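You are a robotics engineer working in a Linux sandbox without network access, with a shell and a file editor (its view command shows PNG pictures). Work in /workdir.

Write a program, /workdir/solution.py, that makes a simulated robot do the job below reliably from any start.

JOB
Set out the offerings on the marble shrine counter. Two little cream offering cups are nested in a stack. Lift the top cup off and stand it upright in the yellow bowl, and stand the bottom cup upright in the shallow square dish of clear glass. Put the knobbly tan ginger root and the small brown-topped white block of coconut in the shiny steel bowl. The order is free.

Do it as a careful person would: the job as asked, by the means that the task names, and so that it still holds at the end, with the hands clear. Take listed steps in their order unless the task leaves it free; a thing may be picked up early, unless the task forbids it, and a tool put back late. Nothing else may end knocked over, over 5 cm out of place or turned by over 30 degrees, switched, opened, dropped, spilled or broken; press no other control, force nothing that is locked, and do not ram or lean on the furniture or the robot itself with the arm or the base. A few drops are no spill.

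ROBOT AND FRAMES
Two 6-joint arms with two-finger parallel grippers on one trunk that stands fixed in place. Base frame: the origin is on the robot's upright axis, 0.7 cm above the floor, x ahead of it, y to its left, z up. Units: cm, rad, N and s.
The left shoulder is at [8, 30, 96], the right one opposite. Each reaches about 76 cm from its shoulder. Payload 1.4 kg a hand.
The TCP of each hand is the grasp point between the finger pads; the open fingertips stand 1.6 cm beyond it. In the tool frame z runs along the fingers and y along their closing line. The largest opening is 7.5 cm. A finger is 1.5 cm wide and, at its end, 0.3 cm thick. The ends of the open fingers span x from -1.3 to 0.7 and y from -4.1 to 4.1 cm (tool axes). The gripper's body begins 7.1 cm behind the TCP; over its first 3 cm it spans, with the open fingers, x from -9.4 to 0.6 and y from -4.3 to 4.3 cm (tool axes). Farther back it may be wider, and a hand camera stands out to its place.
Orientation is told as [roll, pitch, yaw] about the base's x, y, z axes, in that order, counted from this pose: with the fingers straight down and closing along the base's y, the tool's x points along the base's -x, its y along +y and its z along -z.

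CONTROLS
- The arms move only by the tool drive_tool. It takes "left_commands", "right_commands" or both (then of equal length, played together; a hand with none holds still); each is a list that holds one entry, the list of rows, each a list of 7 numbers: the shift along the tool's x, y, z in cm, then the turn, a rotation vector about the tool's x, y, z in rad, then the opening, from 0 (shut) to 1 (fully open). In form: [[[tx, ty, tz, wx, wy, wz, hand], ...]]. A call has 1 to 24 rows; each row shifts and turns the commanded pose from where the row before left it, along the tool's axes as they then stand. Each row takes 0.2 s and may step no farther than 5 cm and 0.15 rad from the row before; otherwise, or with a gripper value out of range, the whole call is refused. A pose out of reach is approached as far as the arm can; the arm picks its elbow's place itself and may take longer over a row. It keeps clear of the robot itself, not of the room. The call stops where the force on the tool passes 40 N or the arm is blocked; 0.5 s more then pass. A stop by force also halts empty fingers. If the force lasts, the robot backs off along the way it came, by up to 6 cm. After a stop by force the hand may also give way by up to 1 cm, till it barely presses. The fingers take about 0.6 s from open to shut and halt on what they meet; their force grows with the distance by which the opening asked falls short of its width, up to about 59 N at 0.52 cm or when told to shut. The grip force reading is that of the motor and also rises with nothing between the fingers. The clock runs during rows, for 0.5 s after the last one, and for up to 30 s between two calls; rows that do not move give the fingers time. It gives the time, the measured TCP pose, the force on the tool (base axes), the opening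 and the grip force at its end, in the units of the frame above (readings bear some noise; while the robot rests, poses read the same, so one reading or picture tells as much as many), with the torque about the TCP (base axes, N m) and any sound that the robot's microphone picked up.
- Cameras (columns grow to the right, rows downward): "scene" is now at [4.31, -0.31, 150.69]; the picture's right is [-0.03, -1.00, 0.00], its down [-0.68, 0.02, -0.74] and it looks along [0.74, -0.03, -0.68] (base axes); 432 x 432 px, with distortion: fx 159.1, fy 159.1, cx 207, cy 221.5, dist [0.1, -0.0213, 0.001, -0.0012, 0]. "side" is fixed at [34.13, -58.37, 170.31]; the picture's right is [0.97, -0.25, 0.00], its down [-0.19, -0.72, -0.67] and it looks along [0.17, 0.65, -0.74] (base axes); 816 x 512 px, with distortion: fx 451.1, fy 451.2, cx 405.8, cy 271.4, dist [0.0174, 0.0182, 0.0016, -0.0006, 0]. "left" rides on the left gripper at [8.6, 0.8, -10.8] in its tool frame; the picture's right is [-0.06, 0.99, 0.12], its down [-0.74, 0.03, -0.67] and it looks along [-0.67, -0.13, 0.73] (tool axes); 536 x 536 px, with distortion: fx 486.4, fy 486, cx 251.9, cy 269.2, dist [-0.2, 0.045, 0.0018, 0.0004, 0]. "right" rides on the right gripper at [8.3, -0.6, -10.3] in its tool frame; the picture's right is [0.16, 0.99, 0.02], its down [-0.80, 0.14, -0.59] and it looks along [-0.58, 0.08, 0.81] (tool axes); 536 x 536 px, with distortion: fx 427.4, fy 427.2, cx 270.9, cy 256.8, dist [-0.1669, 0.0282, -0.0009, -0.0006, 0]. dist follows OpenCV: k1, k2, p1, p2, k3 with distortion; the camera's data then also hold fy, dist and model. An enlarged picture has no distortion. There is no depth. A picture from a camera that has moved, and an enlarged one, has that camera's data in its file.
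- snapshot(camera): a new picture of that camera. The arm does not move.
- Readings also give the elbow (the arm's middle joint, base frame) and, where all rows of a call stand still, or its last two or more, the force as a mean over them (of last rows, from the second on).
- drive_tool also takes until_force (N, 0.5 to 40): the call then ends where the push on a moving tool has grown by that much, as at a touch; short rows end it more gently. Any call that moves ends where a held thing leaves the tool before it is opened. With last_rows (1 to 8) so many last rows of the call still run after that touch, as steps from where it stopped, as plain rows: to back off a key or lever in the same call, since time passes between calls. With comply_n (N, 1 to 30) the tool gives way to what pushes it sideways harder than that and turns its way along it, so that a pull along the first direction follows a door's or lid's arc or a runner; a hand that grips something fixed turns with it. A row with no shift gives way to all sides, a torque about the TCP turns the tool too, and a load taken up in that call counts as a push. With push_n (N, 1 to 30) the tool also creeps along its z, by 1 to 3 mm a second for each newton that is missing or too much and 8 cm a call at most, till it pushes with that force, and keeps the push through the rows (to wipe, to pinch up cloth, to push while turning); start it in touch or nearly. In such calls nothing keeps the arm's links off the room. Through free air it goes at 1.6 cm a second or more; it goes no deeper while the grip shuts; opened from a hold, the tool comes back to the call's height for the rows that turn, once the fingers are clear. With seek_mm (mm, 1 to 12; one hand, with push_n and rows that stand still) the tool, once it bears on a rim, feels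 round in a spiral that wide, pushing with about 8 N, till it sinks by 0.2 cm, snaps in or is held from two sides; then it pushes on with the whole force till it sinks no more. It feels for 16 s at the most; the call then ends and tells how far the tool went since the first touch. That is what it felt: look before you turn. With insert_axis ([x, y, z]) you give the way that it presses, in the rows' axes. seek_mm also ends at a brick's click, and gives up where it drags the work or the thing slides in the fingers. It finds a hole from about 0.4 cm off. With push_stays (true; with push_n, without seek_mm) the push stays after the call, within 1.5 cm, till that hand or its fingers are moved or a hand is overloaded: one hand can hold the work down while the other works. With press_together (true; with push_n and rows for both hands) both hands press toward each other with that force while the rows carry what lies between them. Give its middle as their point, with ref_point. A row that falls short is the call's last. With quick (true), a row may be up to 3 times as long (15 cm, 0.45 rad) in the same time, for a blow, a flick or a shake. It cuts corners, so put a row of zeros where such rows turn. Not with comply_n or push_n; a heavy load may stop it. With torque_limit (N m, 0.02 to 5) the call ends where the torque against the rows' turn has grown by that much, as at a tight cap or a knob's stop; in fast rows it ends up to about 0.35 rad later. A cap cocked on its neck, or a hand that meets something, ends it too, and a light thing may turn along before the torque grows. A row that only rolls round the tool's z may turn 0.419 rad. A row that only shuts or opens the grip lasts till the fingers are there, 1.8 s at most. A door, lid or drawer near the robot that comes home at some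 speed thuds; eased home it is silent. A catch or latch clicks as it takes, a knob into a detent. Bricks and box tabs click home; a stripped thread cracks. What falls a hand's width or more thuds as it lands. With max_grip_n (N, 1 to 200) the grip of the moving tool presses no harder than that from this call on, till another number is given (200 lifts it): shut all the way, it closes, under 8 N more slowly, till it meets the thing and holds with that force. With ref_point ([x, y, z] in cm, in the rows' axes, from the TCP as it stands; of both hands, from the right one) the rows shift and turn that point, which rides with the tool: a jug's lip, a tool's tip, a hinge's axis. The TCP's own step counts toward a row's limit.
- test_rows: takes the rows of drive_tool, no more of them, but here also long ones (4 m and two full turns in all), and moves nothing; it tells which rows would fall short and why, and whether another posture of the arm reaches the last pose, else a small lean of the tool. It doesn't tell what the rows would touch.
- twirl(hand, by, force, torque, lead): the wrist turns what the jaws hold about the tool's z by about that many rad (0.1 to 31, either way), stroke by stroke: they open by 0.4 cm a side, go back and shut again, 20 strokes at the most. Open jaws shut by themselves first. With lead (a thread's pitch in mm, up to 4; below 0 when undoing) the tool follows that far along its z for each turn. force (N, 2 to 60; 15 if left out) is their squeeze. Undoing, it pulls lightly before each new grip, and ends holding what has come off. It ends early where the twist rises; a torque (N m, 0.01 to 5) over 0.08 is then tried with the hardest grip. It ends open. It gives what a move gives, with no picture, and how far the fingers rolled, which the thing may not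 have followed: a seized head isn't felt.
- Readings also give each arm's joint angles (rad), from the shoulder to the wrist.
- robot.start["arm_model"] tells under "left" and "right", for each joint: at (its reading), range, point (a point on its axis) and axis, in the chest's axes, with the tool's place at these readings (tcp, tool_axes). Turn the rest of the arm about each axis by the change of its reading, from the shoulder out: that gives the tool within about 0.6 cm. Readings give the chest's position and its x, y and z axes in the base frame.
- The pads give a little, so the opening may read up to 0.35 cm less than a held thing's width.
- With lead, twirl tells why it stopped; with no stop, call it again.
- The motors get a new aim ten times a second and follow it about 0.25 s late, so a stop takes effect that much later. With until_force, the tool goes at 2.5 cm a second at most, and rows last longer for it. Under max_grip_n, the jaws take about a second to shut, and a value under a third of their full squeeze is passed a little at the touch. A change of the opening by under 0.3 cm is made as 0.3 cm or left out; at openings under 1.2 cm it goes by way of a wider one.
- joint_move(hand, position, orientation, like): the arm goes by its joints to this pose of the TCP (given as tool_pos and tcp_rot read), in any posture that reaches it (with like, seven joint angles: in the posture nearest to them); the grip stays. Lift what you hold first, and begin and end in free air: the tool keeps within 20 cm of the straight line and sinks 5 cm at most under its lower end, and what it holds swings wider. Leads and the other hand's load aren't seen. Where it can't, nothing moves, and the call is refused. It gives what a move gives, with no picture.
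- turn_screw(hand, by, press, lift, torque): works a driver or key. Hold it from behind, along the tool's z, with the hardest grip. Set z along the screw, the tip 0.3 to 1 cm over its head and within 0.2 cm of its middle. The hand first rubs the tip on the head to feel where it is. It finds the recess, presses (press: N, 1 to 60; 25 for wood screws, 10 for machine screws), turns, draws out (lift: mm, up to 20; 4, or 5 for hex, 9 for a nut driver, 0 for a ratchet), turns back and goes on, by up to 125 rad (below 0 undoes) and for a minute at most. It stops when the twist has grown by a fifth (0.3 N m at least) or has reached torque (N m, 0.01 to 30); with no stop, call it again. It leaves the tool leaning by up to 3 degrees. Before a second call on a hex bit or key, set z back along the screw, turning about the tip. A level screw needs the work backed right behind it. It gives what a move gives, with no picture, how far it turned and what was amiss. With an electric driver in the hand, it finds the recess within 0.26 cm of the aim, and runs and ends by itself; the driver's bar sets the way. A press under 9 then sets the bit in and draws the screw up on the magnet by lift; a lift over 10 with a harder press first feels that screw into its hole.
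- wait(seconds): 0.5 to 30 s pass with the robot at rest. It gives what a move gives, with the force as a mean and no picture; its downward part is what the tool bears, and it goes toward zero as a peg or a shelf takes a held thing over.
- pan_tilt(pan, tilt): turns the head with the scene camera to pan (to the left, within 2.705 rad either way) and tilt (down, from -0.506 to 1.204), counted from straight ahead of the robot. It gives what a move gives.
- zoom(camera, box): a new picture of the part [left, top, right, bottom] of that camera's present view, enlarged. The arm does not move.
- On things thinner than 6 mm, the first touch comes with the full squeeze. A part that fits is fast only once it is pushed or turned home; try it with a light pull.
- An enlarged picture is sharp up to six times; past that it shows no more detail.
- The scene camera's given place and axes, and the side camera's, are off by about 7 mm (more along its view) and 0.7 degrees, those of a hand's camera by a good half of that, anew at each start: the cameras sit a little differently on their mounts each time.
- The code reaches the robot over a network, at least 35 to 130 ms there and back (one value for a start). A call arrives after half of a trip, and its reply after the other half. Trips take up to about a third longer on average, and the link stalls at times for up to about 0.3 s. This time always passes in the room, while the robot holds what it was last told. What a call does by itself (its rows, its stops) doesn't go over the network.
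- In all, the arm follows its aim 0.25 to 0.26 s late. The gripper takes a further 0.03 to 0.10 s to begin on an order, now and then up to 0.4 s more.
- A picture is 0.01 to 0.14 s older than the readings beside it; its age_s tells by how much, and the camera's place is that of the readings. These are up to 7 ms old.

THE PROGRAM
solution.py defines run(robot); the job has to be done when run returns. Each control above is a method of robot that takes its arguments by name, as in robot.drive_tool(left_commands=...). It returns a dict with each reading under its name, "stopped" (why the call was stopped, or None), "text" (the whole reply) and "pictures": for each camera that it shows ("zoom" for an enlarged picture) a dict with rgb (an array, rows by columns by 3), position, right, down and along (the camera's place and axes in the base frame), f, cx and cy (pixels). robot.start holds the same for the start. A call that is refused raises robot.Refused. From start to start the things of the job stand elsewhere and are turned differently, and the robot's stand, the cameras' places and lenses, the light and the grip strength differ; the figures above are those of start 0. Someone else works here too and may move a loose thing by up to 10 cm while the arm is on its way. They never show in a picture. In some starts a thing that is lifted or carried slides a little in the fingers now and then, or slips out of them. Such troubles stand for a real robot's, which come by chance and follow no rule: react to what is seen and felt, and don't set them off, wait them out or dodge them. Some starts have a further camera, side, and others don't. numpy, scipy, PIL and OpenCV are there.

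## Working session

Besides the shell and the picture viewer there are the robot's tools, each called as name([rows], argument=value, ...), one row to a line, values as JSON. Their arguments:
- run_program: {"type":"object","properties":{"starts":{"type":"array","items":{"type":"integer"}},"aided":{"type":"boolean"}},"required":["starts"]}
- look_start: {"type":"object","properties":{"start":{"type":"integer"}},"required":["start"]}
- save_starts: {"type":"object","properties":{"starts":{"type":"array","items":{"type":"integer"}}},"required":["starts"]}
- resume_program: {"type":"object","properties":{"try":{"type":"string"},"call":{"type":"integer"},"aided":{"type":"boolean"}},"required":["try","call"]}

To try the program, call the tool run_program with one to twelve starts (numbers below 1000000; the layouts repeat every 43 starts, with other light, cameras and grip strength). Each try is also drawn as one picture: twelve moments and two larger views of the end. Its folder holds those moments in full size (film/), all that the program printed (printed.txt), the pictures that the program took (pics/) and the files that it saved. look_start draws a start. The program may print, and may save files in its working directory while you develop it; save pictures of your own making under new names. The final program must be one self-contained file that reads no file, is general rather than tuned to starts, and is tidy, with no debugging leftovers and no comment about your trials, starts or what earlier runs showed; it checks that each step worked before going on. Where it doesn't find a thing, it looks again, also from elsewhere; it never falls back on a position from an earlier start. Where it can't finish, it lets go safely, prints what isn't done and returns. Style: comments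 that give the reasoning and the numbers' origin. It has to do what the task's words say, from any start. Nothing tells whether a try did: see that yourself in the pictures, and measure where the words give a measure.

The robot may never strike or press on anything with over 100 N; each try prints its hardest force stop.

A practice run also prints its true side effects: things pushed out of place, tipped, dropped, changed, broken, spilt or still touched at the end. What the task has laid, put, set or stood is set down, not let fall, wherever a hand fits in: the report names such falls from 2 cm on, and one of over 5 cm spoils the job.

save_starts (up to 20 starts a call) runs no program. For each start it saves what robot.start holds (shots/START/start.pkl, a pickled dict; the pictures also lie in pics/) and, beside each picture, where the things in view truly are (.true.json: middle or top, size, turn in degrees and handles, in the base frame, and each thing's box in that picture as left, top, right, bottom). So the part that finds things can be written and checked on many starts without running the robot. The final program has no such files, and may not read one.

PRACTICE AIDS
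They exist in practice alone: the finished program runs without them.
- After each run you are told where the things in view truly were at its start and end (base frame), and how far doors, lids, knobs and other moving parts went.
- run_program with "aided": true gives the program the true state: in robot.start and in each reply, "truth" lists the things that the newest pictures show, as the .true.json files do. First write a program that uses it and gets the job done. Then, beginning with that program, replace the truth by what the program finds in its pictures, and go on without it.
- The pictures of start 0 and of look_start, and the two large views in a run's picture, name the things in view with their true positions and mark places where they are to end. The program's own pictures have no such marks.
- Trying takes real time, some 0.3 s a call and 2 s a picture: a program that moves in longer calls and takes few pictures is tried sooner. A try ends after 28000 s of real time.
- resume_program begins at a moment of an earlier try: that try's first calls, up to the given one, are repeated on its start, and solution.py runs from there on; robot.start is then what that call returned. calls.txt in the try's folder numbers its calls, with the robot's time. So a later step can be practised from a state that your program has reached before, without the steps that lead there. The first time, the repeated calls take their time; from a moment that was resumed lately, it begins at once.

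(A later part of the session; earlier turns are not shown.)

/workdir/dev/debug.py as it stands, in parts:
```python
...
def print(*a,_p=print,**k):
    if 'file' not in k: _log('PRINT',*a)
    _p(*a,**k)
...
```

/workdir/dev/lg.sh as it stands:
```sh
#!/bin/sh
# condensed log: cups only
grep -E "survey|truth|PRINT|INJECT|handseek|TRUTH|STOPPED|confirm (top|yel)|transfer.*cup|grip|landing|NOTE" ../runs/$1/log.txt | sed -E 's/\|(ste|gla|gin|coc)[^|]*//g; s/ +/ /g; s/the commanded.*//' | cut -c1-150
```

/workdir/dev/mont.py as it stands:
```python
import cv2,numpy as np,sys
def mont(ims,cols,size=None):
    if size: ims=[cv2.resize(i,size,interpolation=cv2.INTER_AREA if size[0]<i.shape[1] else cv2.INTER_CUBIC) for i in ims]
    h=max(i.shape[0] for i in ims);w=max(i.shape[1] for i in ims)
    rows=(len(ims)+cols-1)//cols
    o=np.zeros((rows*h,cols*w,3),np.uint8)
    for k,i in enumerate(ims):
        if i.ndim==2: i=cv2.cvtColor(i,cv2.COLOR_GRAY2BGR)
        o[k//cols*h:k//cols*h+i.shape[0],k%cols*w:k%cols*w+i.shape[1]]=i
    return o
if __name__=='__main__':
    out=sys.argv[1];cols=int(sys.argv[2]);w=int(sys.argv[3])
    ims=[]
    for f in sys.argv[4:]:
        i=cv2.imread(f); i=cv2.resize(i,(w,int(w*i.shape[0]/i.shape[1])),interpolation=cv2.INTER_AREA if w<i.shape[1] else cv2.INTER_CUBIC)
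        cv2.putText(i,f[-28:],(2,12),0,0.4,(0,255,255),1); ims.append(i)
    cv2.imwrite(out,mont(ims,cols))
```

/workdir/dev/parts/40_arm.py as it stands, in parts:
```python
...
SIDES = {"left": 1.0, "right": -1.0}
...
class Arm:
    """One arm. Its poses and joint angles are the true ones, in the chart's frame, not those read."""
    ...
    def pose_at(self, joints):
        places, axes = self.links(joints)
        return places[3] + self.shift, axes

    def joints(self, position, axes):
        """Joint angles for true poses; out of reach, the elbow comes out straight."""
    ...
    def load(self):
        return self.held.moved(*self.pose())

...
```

View /workdir/runs/022_start17/film.png

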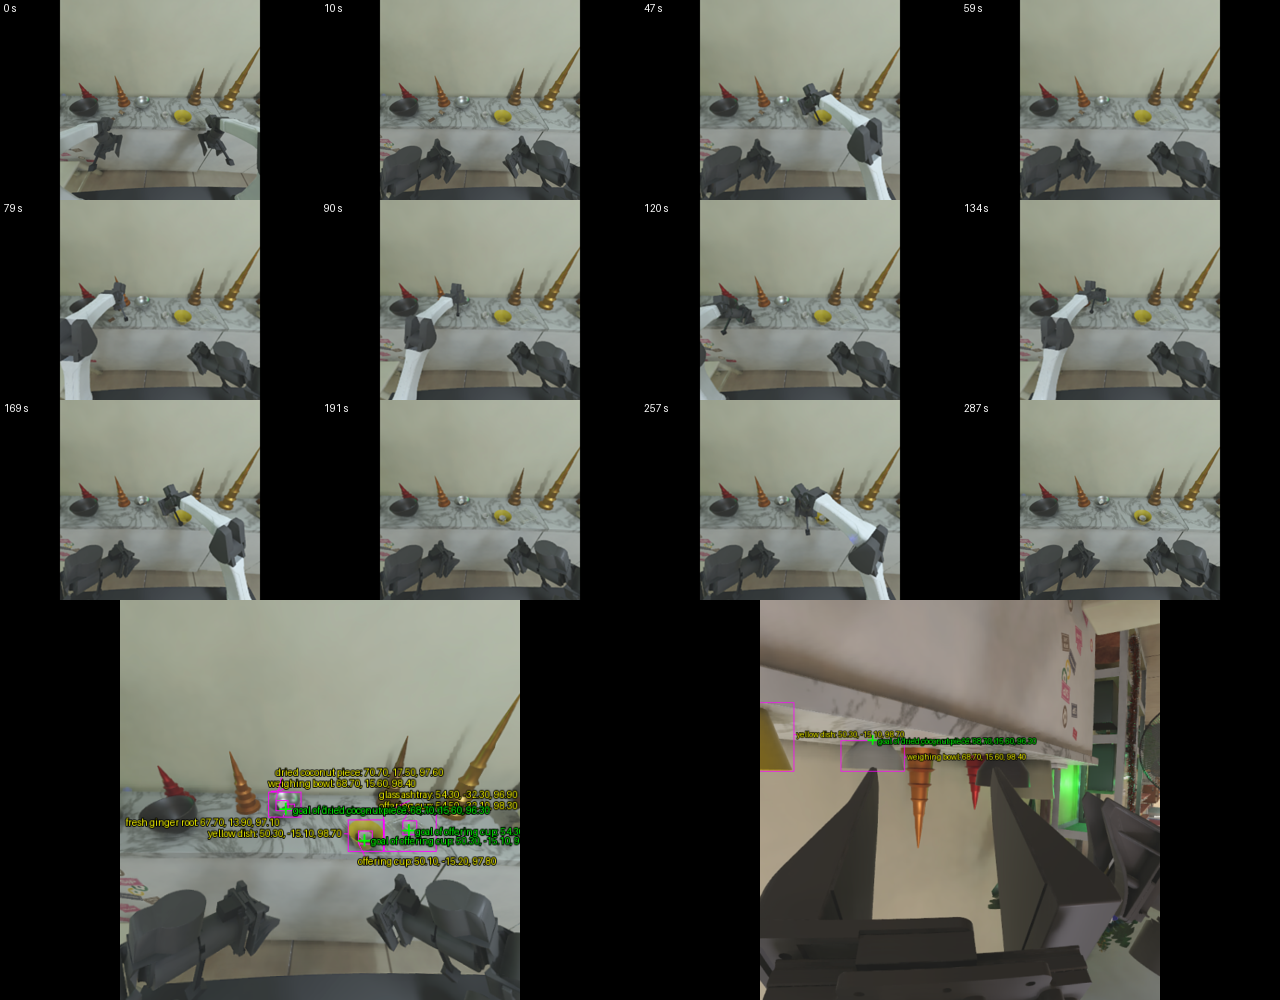

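run_program(starts=[18,19,21,24,25,26,27,28,29])

```text
start 18: the program ran to its end; ended at 200 s after 131 calls; force stops 0; side effects: none; picture: runs/023_start18/film.png
truly, at the start (base frame, cm): offering cup middle [50.4, -9.1, 97.1], turned 180.0 degrees; yellow dish middle [60.0, -16.1, 97.2], turned -176.0 degrees; offering cup middle [50.4, -9.1, 95.9], turned 180.0 degrees; glass ashtray middle [53.6, -31.0, 95.4], turned 9.0 degrees; fresh ginger root middle [50.7, 27.1, 95.2], turned -97.0 degrees; weighing bowl middle [61.5, -0.1, 96.9], turned -172.0 degrees; dried coconut piece middle [58.5, 29.4, 94.9], turned 124.0 degrees; incense bowl middle [56.1, 46.7, 98.6], turned -178.0 degrees; pagoda ornament middle [69.8, -35.1, 109.1], turned -179.0 degrees; pagoda ornament middle [70.6, 33.5, 105.6], turned -160.0 degrees
truly, at the end (base frame, cm): offering cup middle [60.2, -16.2, 96.3], turned 169.0 degrees; yellow dish middle [60.0, -16.1, 97.2], turned -176.0 degrees; offering cup middle [53.5, -31.1, 96.8], turned 153.0 degrees; glass ashtray middle [53.6, -31.0, 95.4], turned 9.0 degrees; fresh ginger root middle [62.3, -0.3, 95.6], turned 134.0 degrees; weighing bowl middle [61.5, -0.1, 96.9], turned -173.0 degrees; dried coconut piece middle [63.3, 1.2, 96.9], turned 37.0 degrees

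start 19: the program ran to its end; ended at 195 s after 130 calls; force stops 0; side effects: none; picture: runs/023_start19/film.png
truly, at the start (base frame, cm): offering cup middle [56.5, -1.1, 98.2], turned -174.0 degrees; yellow dish middle [65.2, -13.2, 98.3], turned -169.0 degrees; offering cup middle [56.5, -1.1, 97.0], turned -174.0 degrees; glass ashtray middle [64.6, -35.9, 96.5], turned 11.0 degrees; fresh ginger root middle [57.1, 42.1, 96.3], turned 168.0 degrees; weighing bowl middle [68.8, 16.5, 98.0], turned 10.0 degrees; dried coconut piece middle [55.4, 25.4, 96.0], turned -60.0 degrees; incense bowl middle [54.0, 57.1, 99.8], turned -169.0 degrees; pagoda ornament middle [76.6, -26.3, 110.1], turned 134.0 degrees; pagoda ornament middle [68.3, 36.5, 107.7], turned 178.0 degrees; pagoda ornament middle [77.1, -47.1, 115.9], turned 144.0 degrees
truly, at the end (base frame, cm): offering cup middle [65.4, -13.3, 97.4], turned 172.0 degrees; yellow dish middle [65.2, -13.2, 98.3], turned -169.0 degrees; offering cup middle [65.1, -35.9, 97.9], turned 151.0 degrees; glass ashtray middle [64.6, -35.9, 96.5], turned 11.0 degrees; fresh ginger root middle [68.1, 16.5, 96.7], turned -177.0 degrees; weighing bowl middle [68.8, 16.5, 98.0], turned 10.0 degrees; dried coconut piece middle [68.2, 14.5, 97.5], turned 9.0 degrees

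start 21: the program ran to its end; ended at 200 s after 132 calls; force stops 0; side effects: none; picture: runs/023_start21/film.png
truly, at the start (base frame, cm): offering cup middle [59.6, -9.5, 98.4], turned 179.0 degrees; yellow dish middle [60.2, -22.4, 98.4], turned -143.0 degrees; offering cup middle [59.6, -9.5, 97.2], turned 179.0 degrees; glass ashtray middle [58.5, -39.3, 96.7], turned 167.0 degrees; fresh ginger root middle [68.8, 19.1, 96.5], turned 86.0 degrees; weighing bowl middle [68.2, 5.1, 98.2], turned -60.0 degrees; dried coconut piece middle [62.5, 28.1, 96.2], turned 49.0 degrees; incense bowl middle [64.2, 46.5, 99.9], turned 161.0 degrees; pagoda ornament middle [73.3, -29.7, 111.4], turned 146.0 degrees; pagoda ornament middle [75.9, 28.9, 107.5], turned 149.0 degrees
truly, at the end (base frame, cm): offering cup middle [60.7, -22.3, 97.6], turned 166.0 degrees; yellow dish middle [60.2, -22.4, 98.4], turned -143.0 degrees; offering cup middle [58.5, -39.4, 98.1], turned 152.0 degrees; glass ashtray middle [58.5, -39.3, 96.7], turned 167.0 degrees; fresh ginger root middle [70.4, 4.5, 97.1], turned 75.0 degrees; weighing bowl middle [68.3, 5.1, 98.2], turned -59.0 degrees; dried coconut piece middle [67.0, 3.8, 98.2], turned 2.0 degrees

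start 24: the program ran to its end; ended at 209 s after 126 calls; force stops 0; side effects: none; picture: runs/023_start24/film.png
truly, at the start (base frame, cm): offering cup middle [58.9, -4.8, 97.4], turned -173.0 degrees; yellow dish middle [61.0, -15.3, 97.5], turned -72.0 degrees; offering cup middle [58.9, -4.8, 96.3], turned -173.0 degrees; glass ashtray middle [65.7, -34.9, 95.8], turned 77.0 degrees; fresh ginger root middle [56.9, 24.5, 95.6], turned -65.0 degrees; weighing bowl middle [54.0, 9.5, 97.2], turned 108.0 degrees; dried coconut piece middle [49.6, 35.4, 95.3], turned 49.0 degrees; incense bowl middle [57.9, 52.1, 99.0], turned -166.0 degrees; pagoda ornament middle [70.5, 33.5, 106.8], turned -135.0 degrees; pagoda ornament middle [79.3, -19.8, 109.7], turned 155.0 degrees
truly, at the end (base frame, cm): offering cup middle [61.0, -15.1, 96.7], turned -171.0 degrees; yellow dish middle [61.0, -15.3, 97.5], turned -72.0 degrees; offering cup middle [66.2, -35.6, 97.2], turned -171.0 degrees; glass ashtray middle [65.7, -34.9, 95.8], turned 77.0 degrees; fresh ginger root middle [54.7, 8.5, 96.0], turned -74.0 degrees; weighing bowl middle [54.0, 9.4, 97.2], turned 108.0 degrees; dried coconut piece middle [52.2, 10.1, 96.9], turned -32.0 degrees

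start 25: the program ran to its end; ended at 212 s after 130 calls; force stops 0; side effects: none; picture: runs/023_start25/film.png
truly, at the start (base frame, cm): offering cup middle [54.7, 0.8, 98.9], turned -175.0 degrees; yellow dish middle [55.5, -12.5, 99.0], turned 123.0 degrees; offering cup middle [54.7, 0.8, 97.8], turned -175.0 degrees; glass ashtray middle [70.3, -32.4, 97.3], turned 179.0 degrees; fresh ginger root middle [50.2, 36.7, 97.1], turned -75.0 degrees; weighing bowl middle [59.2, 13.0, 98.8], turned 18.0 degrees; dried coconut piece middle [59.2, 34.4, 96.8], turned -84.0 degrees; incense bowl middle [54.0, 59.1, 100.5], turned 155.0 degrees; pagoda ornament middle [70.8, 36.0, 107.4], turned -179.0 degrees
truly, at the end (base frame, cm): offering cup middle [55.6, -12.7, 98.2], turned 172.0 degrees; yellow dish middle [55.5, -12.5, 99.0], turned 123.0 degrees; offering cup middle [71.0, -32.1, 98.7], turned 159.0 degrees; glass ashtray middle [70.3, -32.4, 97.3], turned 179.0 degrees; fresh ginger root middle [60.0, 11.9, 97.5], turned -51.0 degrees; weighing bowl middle [59.3, 12.9, 98.8], turned 18.0 degrees; dried coconut piece middle [60.2, 10.8, 99.4], turned -124.0 degrees

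start 26: the program ran to its end; ended at 342 s after 155 calls; force stops 0; side effects: offering cup tipped; picture: runs/023_start26/film.png
truly, at the start (base frame, cm): offering cup middle [54.4, -0.7, 98.0], turned -177.0 degrees; yellow dish middle [56.3, -12.0, 98.0], turned 135.0 degrees; offering cup middle [54.4, -0.7, 96.8], turned -177.0 degrees; glass ashtray middle [58.7, -35.2, 96.3], turned 80.0 degrees; fresh ginger root middle [47.0, 21.8, 96.1], turned 93.0 degrees; weighing bowl middle [67.5, 8.5, 97.8], turned 27.0 degrees; dried coconut piece middle [57.0, 45.8, 95.8], turned 178.0 degrees; incense bowl middle [57.1, 56.6, 99.5], turned 172.0 degrees; pagoda ornament middle [69.9, 35.1, 106.9], turned -176.0 degrees; pagoda ornament middle [73.1, -26.9, 109.4], turned -165.0 degrees
truly, at the end (base frame, cm): offering cup middle [57.2, -12.1, 97.2], turned 171.0 degrees; yellow dish middle [56.3, -12.1, 98.0], turned 135.0 degrees; offering cup middle [58.7, -5.6, 96.8], turned 164.0 degrees; glass ashtray middle [58.7, -35.2, 96.3], turned 80.0 degrees; fresh ginger root middle [67.0, 8.5, 96.5], turned 154.0 degrees; weighing bowl middle [67.7, 8.4, 97.8], turned 27.0 degrees; dried coconut piece middle [70.0, 8.8, 97.2], turned 97.0 degrees
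Moving the bottom cup: there is no way to take the bottom cup.
Moving the bottom cup: there is no way to take the bottom cup.
Moving the bottom cup: there is no way to take the bottom cup.
Moving the bottom cup: there is no way to take the bottom cup.
Moving the bottom cup: there is no way to take the bottom cup.
Moving the bottom cup: there is no way to take the bottom cup.
Not done: the bottom cup isn't seen in the glass dish.

start 27: the program ran to its end; ended at 213 s after 144 calls; force stops 0; side effects: none; picture: runs/023_start27/film.png
truly, at the start (base frame, cm): offering cup middle [38.9, 11.1, 98.8], turned -180.0 degrees; yellow dish middle [41.1, -5.5, 98.8], turned 60.0 degrees; offering cup middle [38.9, 11.1, 97.6], turned -180.0 degrees; glass ashtray middle [37.1, -22.7, 97.0], turned 167.0 degrees; fresh ginger root middle [49.1, 54.7, 96.9], turned -67.0 degrees; weighing bowl middle [52.3, 16.2, 98.6], turned -90.0 degrees; dried coconut piece middle [49.0, 41.5, 96.6], turned 33.0 degrees; offering vase middle [41.9, -60.9, 104.7], turned 127.0 degrees; pagoda ornament middle [58.2, 49.3, 107.4], turned -180.0 degrees; pagoda ornament middle [56.6, -38.0, 114.8], turned 139.0 degrees; incense bowl middle [42.6, 67.3, 100.3], turned -176.0 degrees; pagoda ornament middle [59.1, -70.7, 119.5], turned -180.0 degrees; pagoda ornament middle [56.7, -16.7, 110.9], turned -150.0 degrees
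truly, at the end (base frame, cm): offering cup middle [40.6, -5.0, 98.0], turned 167.0 degrees; yellow dish middle [41.1, -5.5, 98.8], turned 60.0 degrees; offering cup middle [36.8, -22.6, 98.4], turned 145.0 degrees; glass ashtray middle [37.1, -22.7, 97.0], turned 167.0 degrees; fresh ginger root middle [52.8, 15.4, 97.3], turned 146.0 degrees; weighing bowl middle [52.3, 16.1, 98.6], turned -90.0 degrees; dried coconut piece middle [50.3, 16.6, 98.3], turned -14.0 degrees; pagoda ornament middle [56.7, -16.7, 110.9], turned -150.0 degrees; pagoda ornament middle [56.6, -38.0, 114.8], turned 139.0 degrees
Moving the top cup: the load slipped out of the right hand.

start 28: the program ran to its end; ended at 492 s after 286 calls; force stops 0; side effects: ashtray was pushed out of place; fresh ginger root was let fall 4 cm into its place; picture: runs/023_start28/film.png
truly, at the start (base frame, cm): offering cup middle [57.8, 1.3, 97.2], turned -179.0 degrees; yellow dish middle [63.0, -18.5, 97.3], turned -89.0 degrees; offering cup middle [57.8, 1.3, 96.0], turned -179.0 degrees; glass ashtray middle [55.4, -33.4, 95.5], turned 65.0 degrees; fresh ginger root middle [54.5, 23.3, 95.3], turned 98.0 degrees; weighing bowl middle [74.2, 17.0, 97.0], turned 26.0 degrees; dried coconut piece middle [53.1, 34.4, 95.0], turned -53.0 degrees; incense bowl middle [61.3, 58.6, 98.7], turned 156.0 degrees
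truly, at the end (base frame, cm): offering cup middle [63.3, -18.6, 96.4], turned 160.0 degrees; yellow dish middle [63.0, -18.5, 97.3], turned -89.0 degrees; offering cup middle [55.2, 30.2, 96.0], turned -37.0 degrees; glass ashtray middle [59.7, -41.4, 95.5], turned 41.0 degrees; fresh ginger root middle [74.9, 17.1, 95.7], turned 171.0 degrees; weighing bowl middle [74.3, 16.9, 97.0], turned 26.0 degrees; dried coconut piece middle [73.2, 14.4, 96.1], turned -24.0 degrees
Moving the bottom cup: the load slipped out of the right hand.
Not done: the bottom cup isn't seen in the glass dish.

start 29: the program ran to its end; ended at 210 s after 136 calls; force stops 0; side effects: none; picture: runs/023_start29/film.png
truly, at the start (base frame, cm): offering cup middle [54.9, -11.6, 98.3], turned 179.0 degrees; yellow dish middle [66.7, -18.9, 98.4], turned 12.0 degrees; offering cup middle [54.9, -11.6, 97.1], turned 179.0 degrees; glass ashtray middle [54.9, -33.4, 96.7], turned -70.0 degrees; fresh ginger root middle [60.5, 28.2, 96.4], turned -21.0 degrees; weighing bowl middle [54.8, 1.5, 98.1], turned 137.0 degrees; dried coconut piece middle [66.3, 15.9, 96.1], turned 59.0 degrees; incense bowl middle [60.7, 44.4, 99.9], turned -153.0 degrees
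truly, at the end (base frame, cm): offering cup middle [67.0, -19.0, 97.5], turned 168.0 degrees; yellow dish middle [66.7, -18.9, 98.4], turned 12.0 degrees; offering cup middle [55.4, -33.3, 98.1], turned 155.0 degrees; glass ashtray middle [54.9, -33.4, 96.7], turned -70.0 degrees; fresh ginger root middle [54.8, 0.7, 96.8], turned -72.0 degrees; weighing bowl middle [54.8, 1.4, 98.1], turned 137.0 degrees; dried coconut piece middle [54.6, -1.0, 98.7], turned 27.0 degrees
Moving the bottom cup: the bottom cup is no longer where it was.
```

```bash
cd /workdir/dev && sed -n 1,48p ../runs/023_start26/log.txt | cut -c1-175
```

```text
  8    9.8 survey z 95.7 47-82 |yel 56.4,-12.1 1.64 |ste 67.9,8.1 1.45 |gla 59.0,-35.6 1.25 |gin 48.0,21.8 1.52 |coc 58.1,45.7 1.30 |top 54.9,-0.9 1.54 13.3s
  8    9.8 transfer left stack reach 56 2.50 grasp 0.10 yaw -32 tilt 58 4.70 0.2s
  8    9.8 transfer right stack reach 55 0.35 grasp 0.00 yaw 31 tilt 42 4.70 0.1s
 10   28.9   look r reg [ 3.58 -0.61 -0.12] [10.81  1.73 -0.6 ]
 10   28.9   confirm top cup 0.67 [-0.06 -0.03  0.01]
 11   28.9   glance |yel 56.4,-12.1 1.64 |ste 67.9,8.1 1.45 |gla 59.0,-35.6 1.25 |gin 48.0,21.8 1.52 |coc 58.1,45.7 1.30 |top 54.9,-0.9 0.67 0.4s
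 11   28.9 transfer right stack reach 55 0.23 grasp 0.00 yaw 31 tilt 40 4.70 0.0s
 13   32.3   look r reg [ 2.83 -0.74 -0.09] [11.13  1.58 -0.55]
 13   32.3   confirm top cup 0.71 [-0.02  0.01  0.  ]
 14   34.4   settle [-0.09  0.03 -0.05] trim [0 0 0 0 0 0] F [9.8, 6.6, 5.0]
 15   34.4   look r reg [ 3.05 -0.56 -0.23] [11.21  1.67 -0.69]
 15   34.4   confirm top cup 0.66 [-0.01  0.   -0.01]
 20   39.2   settle [-0.05 -0.09 -0.06] trim [ 1 -7  9 -6 -1  3] F [3.3, 1.1, 3.2]
 21   39.2   look r reg [ 3.08 -0.58 -0.19] [11.13  1.58 -0.78]
 21   39.2   confirm top cup 0.66 [-0.01 -0.01 -0.  ]
 22   41.6   grip 0.00 -> 4.60 29.80
 26   45.2   settle [-0.08  0.   -0.03] trim [  2  -2   4 -16  -1   2] F [2.8, 0.8, 1.7]
 28   48.9    part 0.40 [-0.22 -0.07  0.01]
 28   48.9    part 0.21 [-0.53 -0.37 -0.09]
 30   50.8   look r reg [ 2.48 -0.69 -0.11] [11.21  1.5  -0.46] held [ 0.89 -0.02  2.23] lean 0 0.74
 30   50.8   landing 0.37 yaw 19 tilt 40 fall -0.01 0.0s
 32   53.4   look r reg [ 3.45 -0.17  0.32] [12.26  1.66 -1.57] held [ 0.92 -0.01  2.25] lean 2 0.84
 32   53.4   confirm yellow 0.74 [ 0.11 -0.2   0.09]
 34   54.9   look r NOREG [ 3.45 -0.17  0.22] [12.26  1.66 -1.57] held [ 0.94 -0.02  2.3 ] lean 0 0.80
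 34   54.9   confirm yellow 0.80 [ 0.26 -0.02 -0.14]
 34   54.9   landing 0.31 yaw 19 tilt 40 fall -0.01 0.0s
 37   59.0   settle [-0.01 -0.01  0.2 ] trim [  0 -17   0 -10  -1  -2] F [2.4, 2.6, 0.0]
 38   60.1   settle [-0.01  0.02  0.29] trim [  0 -17   0 -10  -1  -2] F [5.5, 2.9, 1.4]
 39   61.4   grip 5.60 -> 5.59 0.00
 46   67.1 survey |yel 56.4,-12.3 1.56 |ste 67.9,8.1 1.45 |gla 59.0,-35.5 1.24 |gin 48.0,21.8 1.56 |coc 58.1,45.7 1.34 |top 57.0,-12.2 1.56H |bot 58.6,-4.2 1.26 L75/-75 7.1s
 46   67.1 transfer left cup reach 61 none 0.0s
 46   67.1 transfer right cup reach 57 none 0.1s
 46   67.1 PRINT Moving the bottom cup: there is no way to take the bottom cup.
 48   77.2 transfer left ginger reach 41 4.82 grasp 0.84 yaw -87 tilt 40 3.00 5.2s
 48   77.2 transfer right ginger reach 65 8.44 grasp 4.49 yaw 71 tilt 64 3.00 1.1s
 50   88.4   look l reg [1.71 0.16 0.66] [ 2.63 -0.4   3.42]
 50   88.4   confirm ginger 0.83 [-0.02  0.05  0.04]
 51   88.4   glance |yel 56.4,-12.3 1.56 |ste 67.9,8.1 1.45 |gla 59.0,-35.5 1.24 |gin 48.0,21.8 0.83 |coc 58.1,45.7 1.34 |top 57.0,-12.2 1.56H |bot 58.6,-4.2 1.26 L75/-75 0.3s
 51   88.4 transfer left ginger reach 41 3.95 grasp 0.81 yaw -87 tilt 36 3.00 4.5s
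 53   95.9   look l reg [1.48 0.2  0.7 ] [ 1.96 -0.19  2.9 ]
 53   95.9   confirm ginger 0.86 [0.   0.05 0.05]
 54   98.0   settle [-0.04 -0.02  0.06] trim [0 0 0 0 0 0] F [0.8, -0.3, 2.4]
 55   98.0   look l reg [1.82 0.2  0.78] [ 2.84 -0.29  3.29]
 55   98.0   confirm ginger 0.79 [-0.04 -0.03  0.11]
 56  100.8   grip 0.00 -> 2.70 30.40
 58  102.7   look l reg [1.57 0.03 0.66] [ 2.32 -0.16  3.24] held [-0.09  0.    1.2 ] lean 3 0.79
 58  102.7   landing 3.12 yaw -34 tilt 54 fall 1.52 0.1s
 60  106.9   look l reg [ 1.06 -0.16  0.62] [1.63 0.1  2.67] held [-0.09  0.    1.2 ] lean 6 0.79
```

```bash
cd /workdir/dev && sh lg.sh 023_start28 | sed -n 8,60p
```

```text
 32 58.0 confirm yellow 0.73 [0.03 0.2 0.03]
 32 58.0 landing 0.57 yaw 12 tilt 46 fall -0.00 0.0s
 35 62.7 grip 5.55 -> 5.54 0.00
 42 69.3 survey |yel 62.3,-17.9 1.58 |top 62.2,-17.9 1.51H |bot 57.4,1.7 1.40 2.6s
 42 69.3 transfer left cup reach 57 none 0.3s
 42 69.3 transfer right cup reach 58 -0.00 grasp 0.02 yaw 32 tilt 48 4.70 0.0s
 45 75.9 transfer right cup reach 58 -0.01 grasp 0.01 yaw 32 tilt 46 4.70 0.0s
 52 84.3 grip 0.00 -> 4.55 26.80
 54 86.2 landing -0.00 yaw -3 tilt 46 fall -0.00 0.0s
 58 92.2 landing -0.00 yaw -4 tilt 46 fall -0.00 0.0s
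 62 96.7 grip 5.52 -> 5.51 0.00
 69 102.7 survey |yel 62.3,-17.9 1.58 |top 62.2,-17.9 1.51H |bot 55.2,-33.2 1.35 L75/-27 4.3s
 78 128.3 grip 0.00 -> 2.74 26.70
 80 129.9 landing 5.47 yaw -11 tilt 60 fall 2.59 0.1s
 84 137.7 landing 5.42 yaw 5 tilt 66 fall 3.18 0.1s
 90 145.5 grip 3.74 -> 3.73 0.10
 97 152.2 survey |yel 62.3,-17.9 1.58 |top 62.2,-17.9 1.50H |bot 55.2,-33.2 1.33 L75/-27 13.5s
106 182.4 grip 0.00 -> 2.81 25.90
108 183.9 landing 5.08 yaw -26 tilt 66 fall 3.19 0.0s
112 189.9 landing 4.48 yaw -25 tilt 66 fall 2.69 0.0s
116 194.5 grip 3.77 -> 3.76 0.10
123 201.1 survey |yel 62.3,-17.9 1.58 |top 62.1,-17.9 1.51H |bot 55.2,-33.2 1.33 L75/-27 19.0s
123 201.1 transfer left cup reach 78 none 0.0s
123 201.1 transfer right cup reach 47 1.67 grasp 0.68 yaw -1 tilt 28 4.70 0.1s
126 225.4 transfer right cup reach 47 1.78 grasp 0.78 yaw 0 tilt 28 4.70 0.1s
153 248.1 grip 0.00 -> 4.65 26.90
155 249.9 landing 1.25 yaw -27 tilt 101 fall 0.01 0.0s
157 254.7 landing 1.25 yaw -27 tilt 101 fall 0.01 0.0s
163 260.5 grip 5.55 -> 5.58 0.10
170 267.2 survey |yel 62.3,-17.9 1.57 |top 62.1,-17.9 1.51H |bot 54.7,-50.8 1.15 23.5s
170 267.2 transfer left cup reach 92 none 0.0s
170 267.2 transfer right cup reach 51 0.13 grasp 0.03 yaw -3 tilt 34 4.70 0.1s
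173 296.3 transfer right cup reach 51 0.07 grasp 0.03 yaw 1 tilt 38 4.70 0.1s
180 304.3 grip 0.00 -> 4.59 27.00
181 307.1 STOPPED stopped in row 5 (right hand): the held thing left the tool; 
181 307.1 PRINT Moving the bottom cup: the load slipped out of the right hand.
189 314.5 survey |yel 62.3,-17.9 1.58 |top 62.2,-17.9 1.51H |bot 52.4,-49.4 1.24 L75/137 23.8s
189 314.5 transfer left cup reach 90 none 0.0s
189 314.5 transfer right cup reach 48 19.15 grasp 1.56 yaw -41 tilt 70 4.70 0.2s
192 344.4 transfer right cup reach 48 19.09 grasp 1.53 yaw -38 tilt 70 4.70 0.2s
197 351.5 grip 0.00 -> 4.49 26.50
199 353.3 landing 25.98 yaw 10 tilt 66 fall 0.08 0.0s
201 356.9 landing 25.98 yaw 10 tilt 66 fall 0.08 0.0s
205 361.0 grip 5.49 -> 5.48 0.10
212 366.2 survey |yel 62.3,-17.9 1.58 |top 62.1,-17.9 1.50H |bot 56.9,-26.2 1.47 L75/-163 23.5s
212 366.2 transfer left cup reach 74 none 0.0s
212 366.2 transfer right cup reach 49 27.19 grasp 0.59 yaw 16 tilt 55 4.70 0.2s
215 394.1 transfer right cup reach 49 27.19 grasp 0.59 yaw 15 tilt 55 4.70 0.2s
221 401.4 grip 0.00 -> 4.65 26.90
223 403.0 landing 26.60 yaw 27 tilt 52 fall 0.08 0.0s
225 406.3 landing 26.60 yaw 27 tilt 52 fall 0.08 0.0s
231 412.3 grip 5.65 -> 5.68 0.10
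238 416.9 survey |yel 62.3,-17.9 1.57 |top 62.2,-17.9 1.51H |bot 56.2,-5.9 1.61 L75/-156 21.0s
```

```bash
cd /workdir/runs/023_start26 && ls pics | head -40 | tr '\n' ' '; python3 /workdir/dev/mont.py /workdir/dev/m.png 3 500 h021.jpg pics/028_right.png h030.jpg h032.jpg h034.jpg; sed -n 38,62p ../023_start28/log.txt | cut -c1-170
```

```text
000_left.json 000_left.png 000_right.json 000_right.png 000_scene.json 000_scene.png 000_side.json 000_side.png 004_scene.json 004_scene.png 005_zoom.json 005_zoom.png 006_zoom.json 006_zoom.png 007_zoom.json 007_zoom.png 008_zoom.json 008_zoom.png 009_zoom.json 009_zoom.png 012_right.json 012_right.png 013_zoom.json 013_zoom.png 015_right.json 015_right.png 018_right.json 018_right.png 024_right.json 024_right.png 033_right.json 033_right.png 035_right.json 035_right.png 037_right.json 037_right.png 040_right.json 040_right.png 050_zoom.json 050_zoom.png  51   82.2   confirm bottom cup 0.56 [0.02 0.02 0.  ]
 52   84.3   grip 0.00 -> 4.55 26.80
 54   86.2   look r reg [-1.22  0.24 -0.81] [-1.55  1.28 -2.25] held [0.8  0.   1.67] lean 1 0.76
 54   86.2   landing -0.00 yaw -3 tilt 46 fall -0.00 0.0s
 56   90.7   look r NOREG [-1.22  0.24 -0.81] [-1.55  1.28 -2.25] held [0.8  0.02 1.62] lean 5 0.69
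 56   90.7   confirm glass 0.56 [-0.09 -0.03 -0.01]
 58   92.2   look r NOREG [-1.22  0.24 -0.8 ] [-1.55  1.28 -2.25] held [0.79 0.01 1.62] lean 0 0.66
 58   92.2   confirm glass 0.53 [ 0.09 -0.19  0.04]
 58   92.2   landing -0.00 yaw -4 tilt 46 fall -0.00 0.0s
 59   93.7   settle [-0.14  0.03  0.19] trim [ -1 -11  -2  -5   0   0] F [5.8, -1.2, 2.2]
 61   95.5   settle [-0.05  0.06  0.12] trim [  1  -5   4 -15   1  -2] F [0.4, -0.1, 1.8]
 62   96.7   grip 5.52 -> 5.51 0.00
 69  102.7 survey |yel 62.3,-17.9 1.58 |ste 73.3,17.5 1.42 |gla 55.3,-33.1 1.13 |gin 54.0,23.9 1.58 |coc 52.4,35.0 1.30 |top 62.2,-17.9 1.51H |bot 55.2,-33.2 1.35 L75/-27
 69  102.7 transfer left ginger reach 46 5.59 grasp 0.88 yaw -79 tilt 42 3.00 4.1s
 69  102.7 transfer right ginger reach 70 none 0.0s
 71  116.1   look l reg [-0.11  0.95 -0.78] [ 1.46 -0.7  -0.91]
 71  116.1   confirm ginger 0.84 [-0.04  0.04  0.04]
 72  116.1   glance |yel 62.3,-17.9 1.58 |ste 73.3,17.5 1.42 |gla 55.3,-33.1 1.13 |gin 54.0,24.0 0.84 |coc 52.4,35.0 1.30 |top 62.2,-17.9 1.51H |bot 55.2,-33.2 1.35 L75/-
 72  116.1 transfer left ginger reach 46 5.60 grasp 0.89 yaw -79 tilt 42 3.00 3.8s
 74  123.0   look l reg [-0.14  1.   -0.8 ] [ 1.22 -0.46 -1.13]
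 74  123.0   confirm ginger 0.81 [0.01 0.07 0.06]
 76  125.6   settle [-0.06 -0.03 -0.08] trim [ 0 10 -6  3  1  2] F [-12.8, 0.3, -4.4]
 77  125.6   look l reg [ 0.07  1.23 -0.67] [ 1.79 -0.48 -0.78]
 77  125.6   confirm ginger 0.67 [-0.05 -0.03  0.09]
 78  128.3   grip 0.00 -> 2.74 26.70[ WARN:0@0.012] global loadsave.cpp:275 findDecoder imread_('pics/028_right.png'): can't open/read file: check file path/integrity
Traceback (most recent call last):
  File "/workdir/dev/mont.py", line 15, in <module>
    i=cv2.imread(f); i=cv2.resize(i,(w,int(w*i.shape[0]/i.shape[1])),interpolation=cv2.INTER_AREA if w<i.shape[1] else cv2.INTER_CUBIC)
                                             ^^^^^^^
AttributeError: 'NoneType' object has no attribute 'shape'
```

View /workdir/dev/m.png

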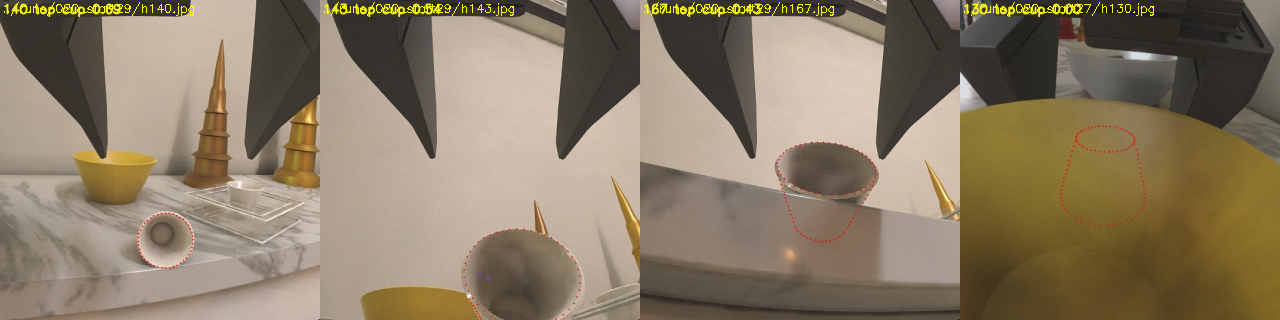

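```bash
cd /workdir/runs/023_start26 && python3 -c "
import cv2
cv2.imwrite('/tmp/p33.jpg',cv2.imread('pics/033_right.png')[::-1,::-1])"; python3 /workdir/dev/mont.py /workdir/dev/m.png 4 400 h021.jpg /tmp/p33.jpg h030.jpg h032.jpg ../023_start28/h051.jpg ../023_start28/h054.jpg ../023_start28/h056.jpg ../023_start28/h058.jpg
```

```text
(no output)
```

View /workdir/dev/m.png

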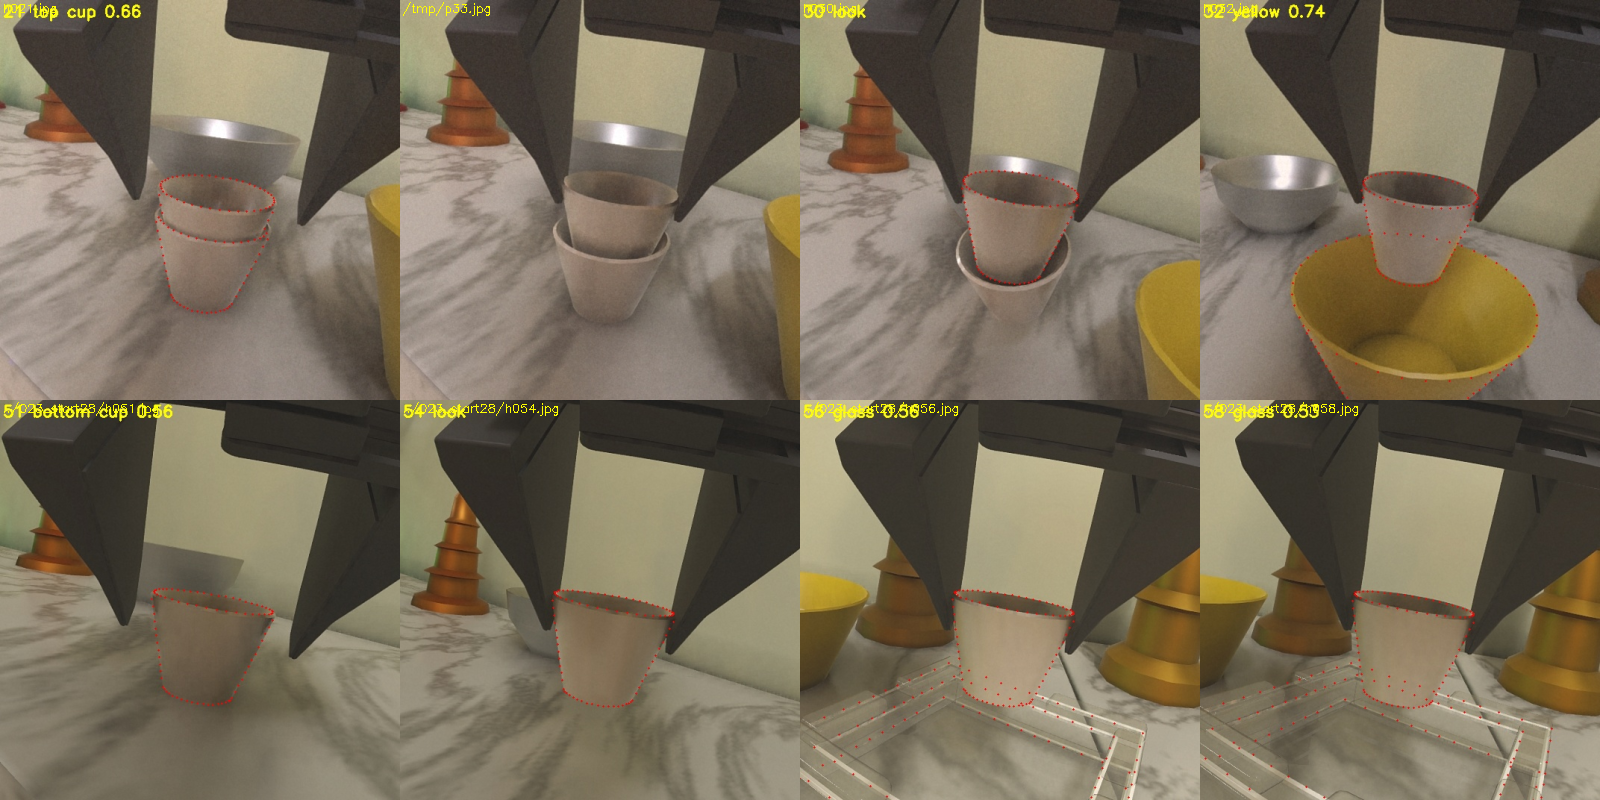

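```bash
cd /workdir/dev && cat > path.py <<'EOF'
import sys,pickle,json,numpy as np,types
sys.path.insert(0,'/workdir')
src=''.join(open('parts/'+n).read() for n in sorted(__import__('os').listdir('parts')))
M=types.ModuleType('m');exec(src,M.__dict__)
np.set_printoptions(precision=2,suppress=True,linewidth=200)
J=pickle.load(open(f'../runs/{sys.argv[1]}/joints.pkl','rb'))
for i,(hand,n,aim,sense,trim,meas) in enumerate(J[int(sys.argv[2]):int(sys.argv[3])],int(sys.argv[2])):
    a=M.Arm.__new__(M.Arm);a.base=np.array([6.0,30*M.SIDES[hand],96.]);a.shift=np.zeros(3)
    print(i,hand[0],n,a.pose_at(aim)[0],a.pose_at(meas)[0]-a.pose_at(aim)[0])
EOF
python3 path.py 023_start26 8 26; sed -n 30,50p ../runs/023_start26/calls.txt | cut -c1-200; ls ../runs/023_start26/film; ls ../runs/023_start26 | tr '\n' ' '
```

```text
8 r 1 [ 51.17  -0.71 101.45] [ 0.12 -0.03  0.72]
9 r 1 [ 51.17  -0.71 101.45] [-0.05 -0.09 -0.06]
10 r 2 [ 51.21  -0.72 101.47] [-0.11 -0.05 -0.26]
11 r 1 [ 51.1   -0.77 102.01] [-0.27 -0.2  -0.47]
12 r 1 [ 51.1   -0.77 102.01] [-0.01 -0.05  0.22]
13 r 1 [ 51.1   -0.77 102.01] [ 0.03 -0.03  0.2 ]
14 r 1 [ 51.1   -0.77 102.01] [-0.08  0.   -0.03]
15 r 5 [ 51.1   -0.77 105.41] [ 0.13 -0.08 -0.17]
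16 r 7 [ 50.99 -12.48 108.53] [ 0.18  0.16 -0.56]
17 r 2 [ 52.62 -12.08 107.19] [0.05 0.12 0.1 ]
18 r 7 [ 52.98 -12.3  101.25] [ 0.05  0.16 -0.65]
19 r 1 [ 52.98 -12.3  101.25] [ 0.04  0.01 -0.23]
20 r 1 [ 52.98 -12.3  101.25] [-0.01 -0.01  0.2 ]
21 r 2 [ 52.98 -12.3  100.25] [-0.01  0.02  0.29]
22 r 2 [ 52.98 -12.3  100.25] [0.02 0.01 0.25]
23 r 7 [ 52.98 -12.3  107.14] [ 0.05 -0.07  1.13]
24 r 15 [ 20.06 -15.42  99.41] [0.21 0.18 0.88]
25 l 2 [ 23.  13. 103.] [-0.08  0.1   0.1 ]
30 50.9 s snapshot
31 53.4 s drive_tool
32 53.5 s snapshot
33 54.9 s drive_tool
34 55.0 s snapshot
35 57.3 s drive_tool
36 58.2 s drive_tool
37 59.0 s drive_tool
38 60.1 s drive_tool
39 61.4 s drive_tool
40 63.4 s drive_tool
41 67.1 s drive_tool
42 67.2 s zoom
43 67.4 s zoom
44 67.5 s zoom
45 67.6 s zoom
46 67.8 s zoom
47 76.1 s drive_tool
48 77.2 s drive_tool
49 88.4 s drive_tool
50 88.5 s snapshot
00_0s.png
01_10s.png
02_42s.png
03_55s.png
04_67s.png
05_96s.png
06_110s.png
07_142s.png
08_160s.png
09_197s.png
10_302s.png
11_342s.png
calls.txt film film.png h010.jpg h013.jpg h015.jpg h021.jpg h030.jpg h032.jpg h034.jpg h050.jpg h053.jpg h055.jpg h058.jpg h060.jpg h062.jpg h075.jpg h078.jpg h086.jpg h089.jpg h091.jpg h093.jpg h107.jpg h117.jpg h127.jpg h137.jpg h147.jpg joints.pkl log.txt pics printed.txt s008.jpg s011.jpg s046.jpg s051.jpg s072.jpg s076.jpg s105.jpg s108.jpg s115.jpg s118.jpg s125.jpg s128.jpg s135.jpg s138.jpg s145.jpg s148.jpg s155.jpg solution.py tiles008.pkl tiles011.pkl tiles046.pkl tiles051.pkl tiles072.pkl tiles076.pkl tiles105.pkl tiles108.pkl tiles115.pkl tiles118.pkl tiles125.pkl tiles128.pkl tiles135.pkl tiles138.pkl tiles145.pkl tiles148.pkl tiles155.pkl 
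```

```bash
cd /workdir/runs/023_start26 && python3 -c "
import cv2,numpy as np
a=[cv2.resize(cv2.imread('film/'+n)[170:300,150:330],None,fx=3,fy=3,interpolation=cv2.INTER_CUBIC) for n in ('02_42s.png','03_55s.png','04_67s.png')]
top=np.hstack(a)
b=cv2.imread('s046.jpg')[:,400:1100]; c=cv2.imread('../023_start28/s069.jpg')[:,600:1300]
h=min(len(b),len(c));bot=np.hstack([b[:h],c[:h]]);bot=cv2.resize(bot,(top.shape[1],int(h*top.shape[1]/1400)))
cv2.imwrite('/workdir/dev/m.png',np.vstack([top,bot]))"; ls ../023_start28/film; cd /workdir/dev; python3 path.py 023_start28 24 42
```

```text
00_0s.png
01_34s.png
02_52s.png
03_76s.png
04_97s.png
05_123s.png
06_146s.png
07_193s.png
08_255s.png
09_344s.png
10_417s.png
11_492s.png
24 r 4 [57.96  1.09 97.71] [-0.06  0.02 -0.74]
25 r 1 [57.96  1.09 97.71] [-0.09 -0.02 -0.13]
26 r 1 [57.96  1.09 97.71] [ 0.04 -0.01  0.01]
27 r 2 [57.96  1.08 97.7 ] [0.05 0.02 0.12]
28 r 6 [ 58.02   1.09 102.02] [-0.08 -0.03  0.35]
29 r 17 [ 55.51 -33.19 103.16] [-0.09 -0.18  0.04]
30 r 3 [ 55.51 -33.19 102.15] [-0.05 -0.19  0.21]
31 r 3 [ 55.54 -33.41 100.14] [-0.14  0.03  0.19]
32 r 2 [ 55.54 -33.41  99.14] [-0.11 -0.12  0.42]
33 r 1 [ 55.54 -33.41  99.14] [-0.05  0.06  0.12]
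34 r 2 [ 55.54 -33.41  99.14] [-0.05  0.08  0.12]
35 r 4 [ 55.54 -33.41 102.15] [ 0.2  -0.01  0.08]
36 r 20 [ 23.16 -12.56 103.51] [0.11 0.21 0.55]
37 l 20 [ 52.59  31.49 102.44] [ 0.06 -0.    0.03]
38 l 5 [53.97 23.71 99.47] [ 0.08 -0.05  0.21]
39 l 4 [54.01 23.72 96.3 ] [-0.06 -0.01  0.35]
40 l 1 [54.01 23.72 96.3 ] [-0.06 -0.03 -0.08]
41 l 2 [53.81 23.72 96.28] [ 0.09 -0.02 -0.31]
```

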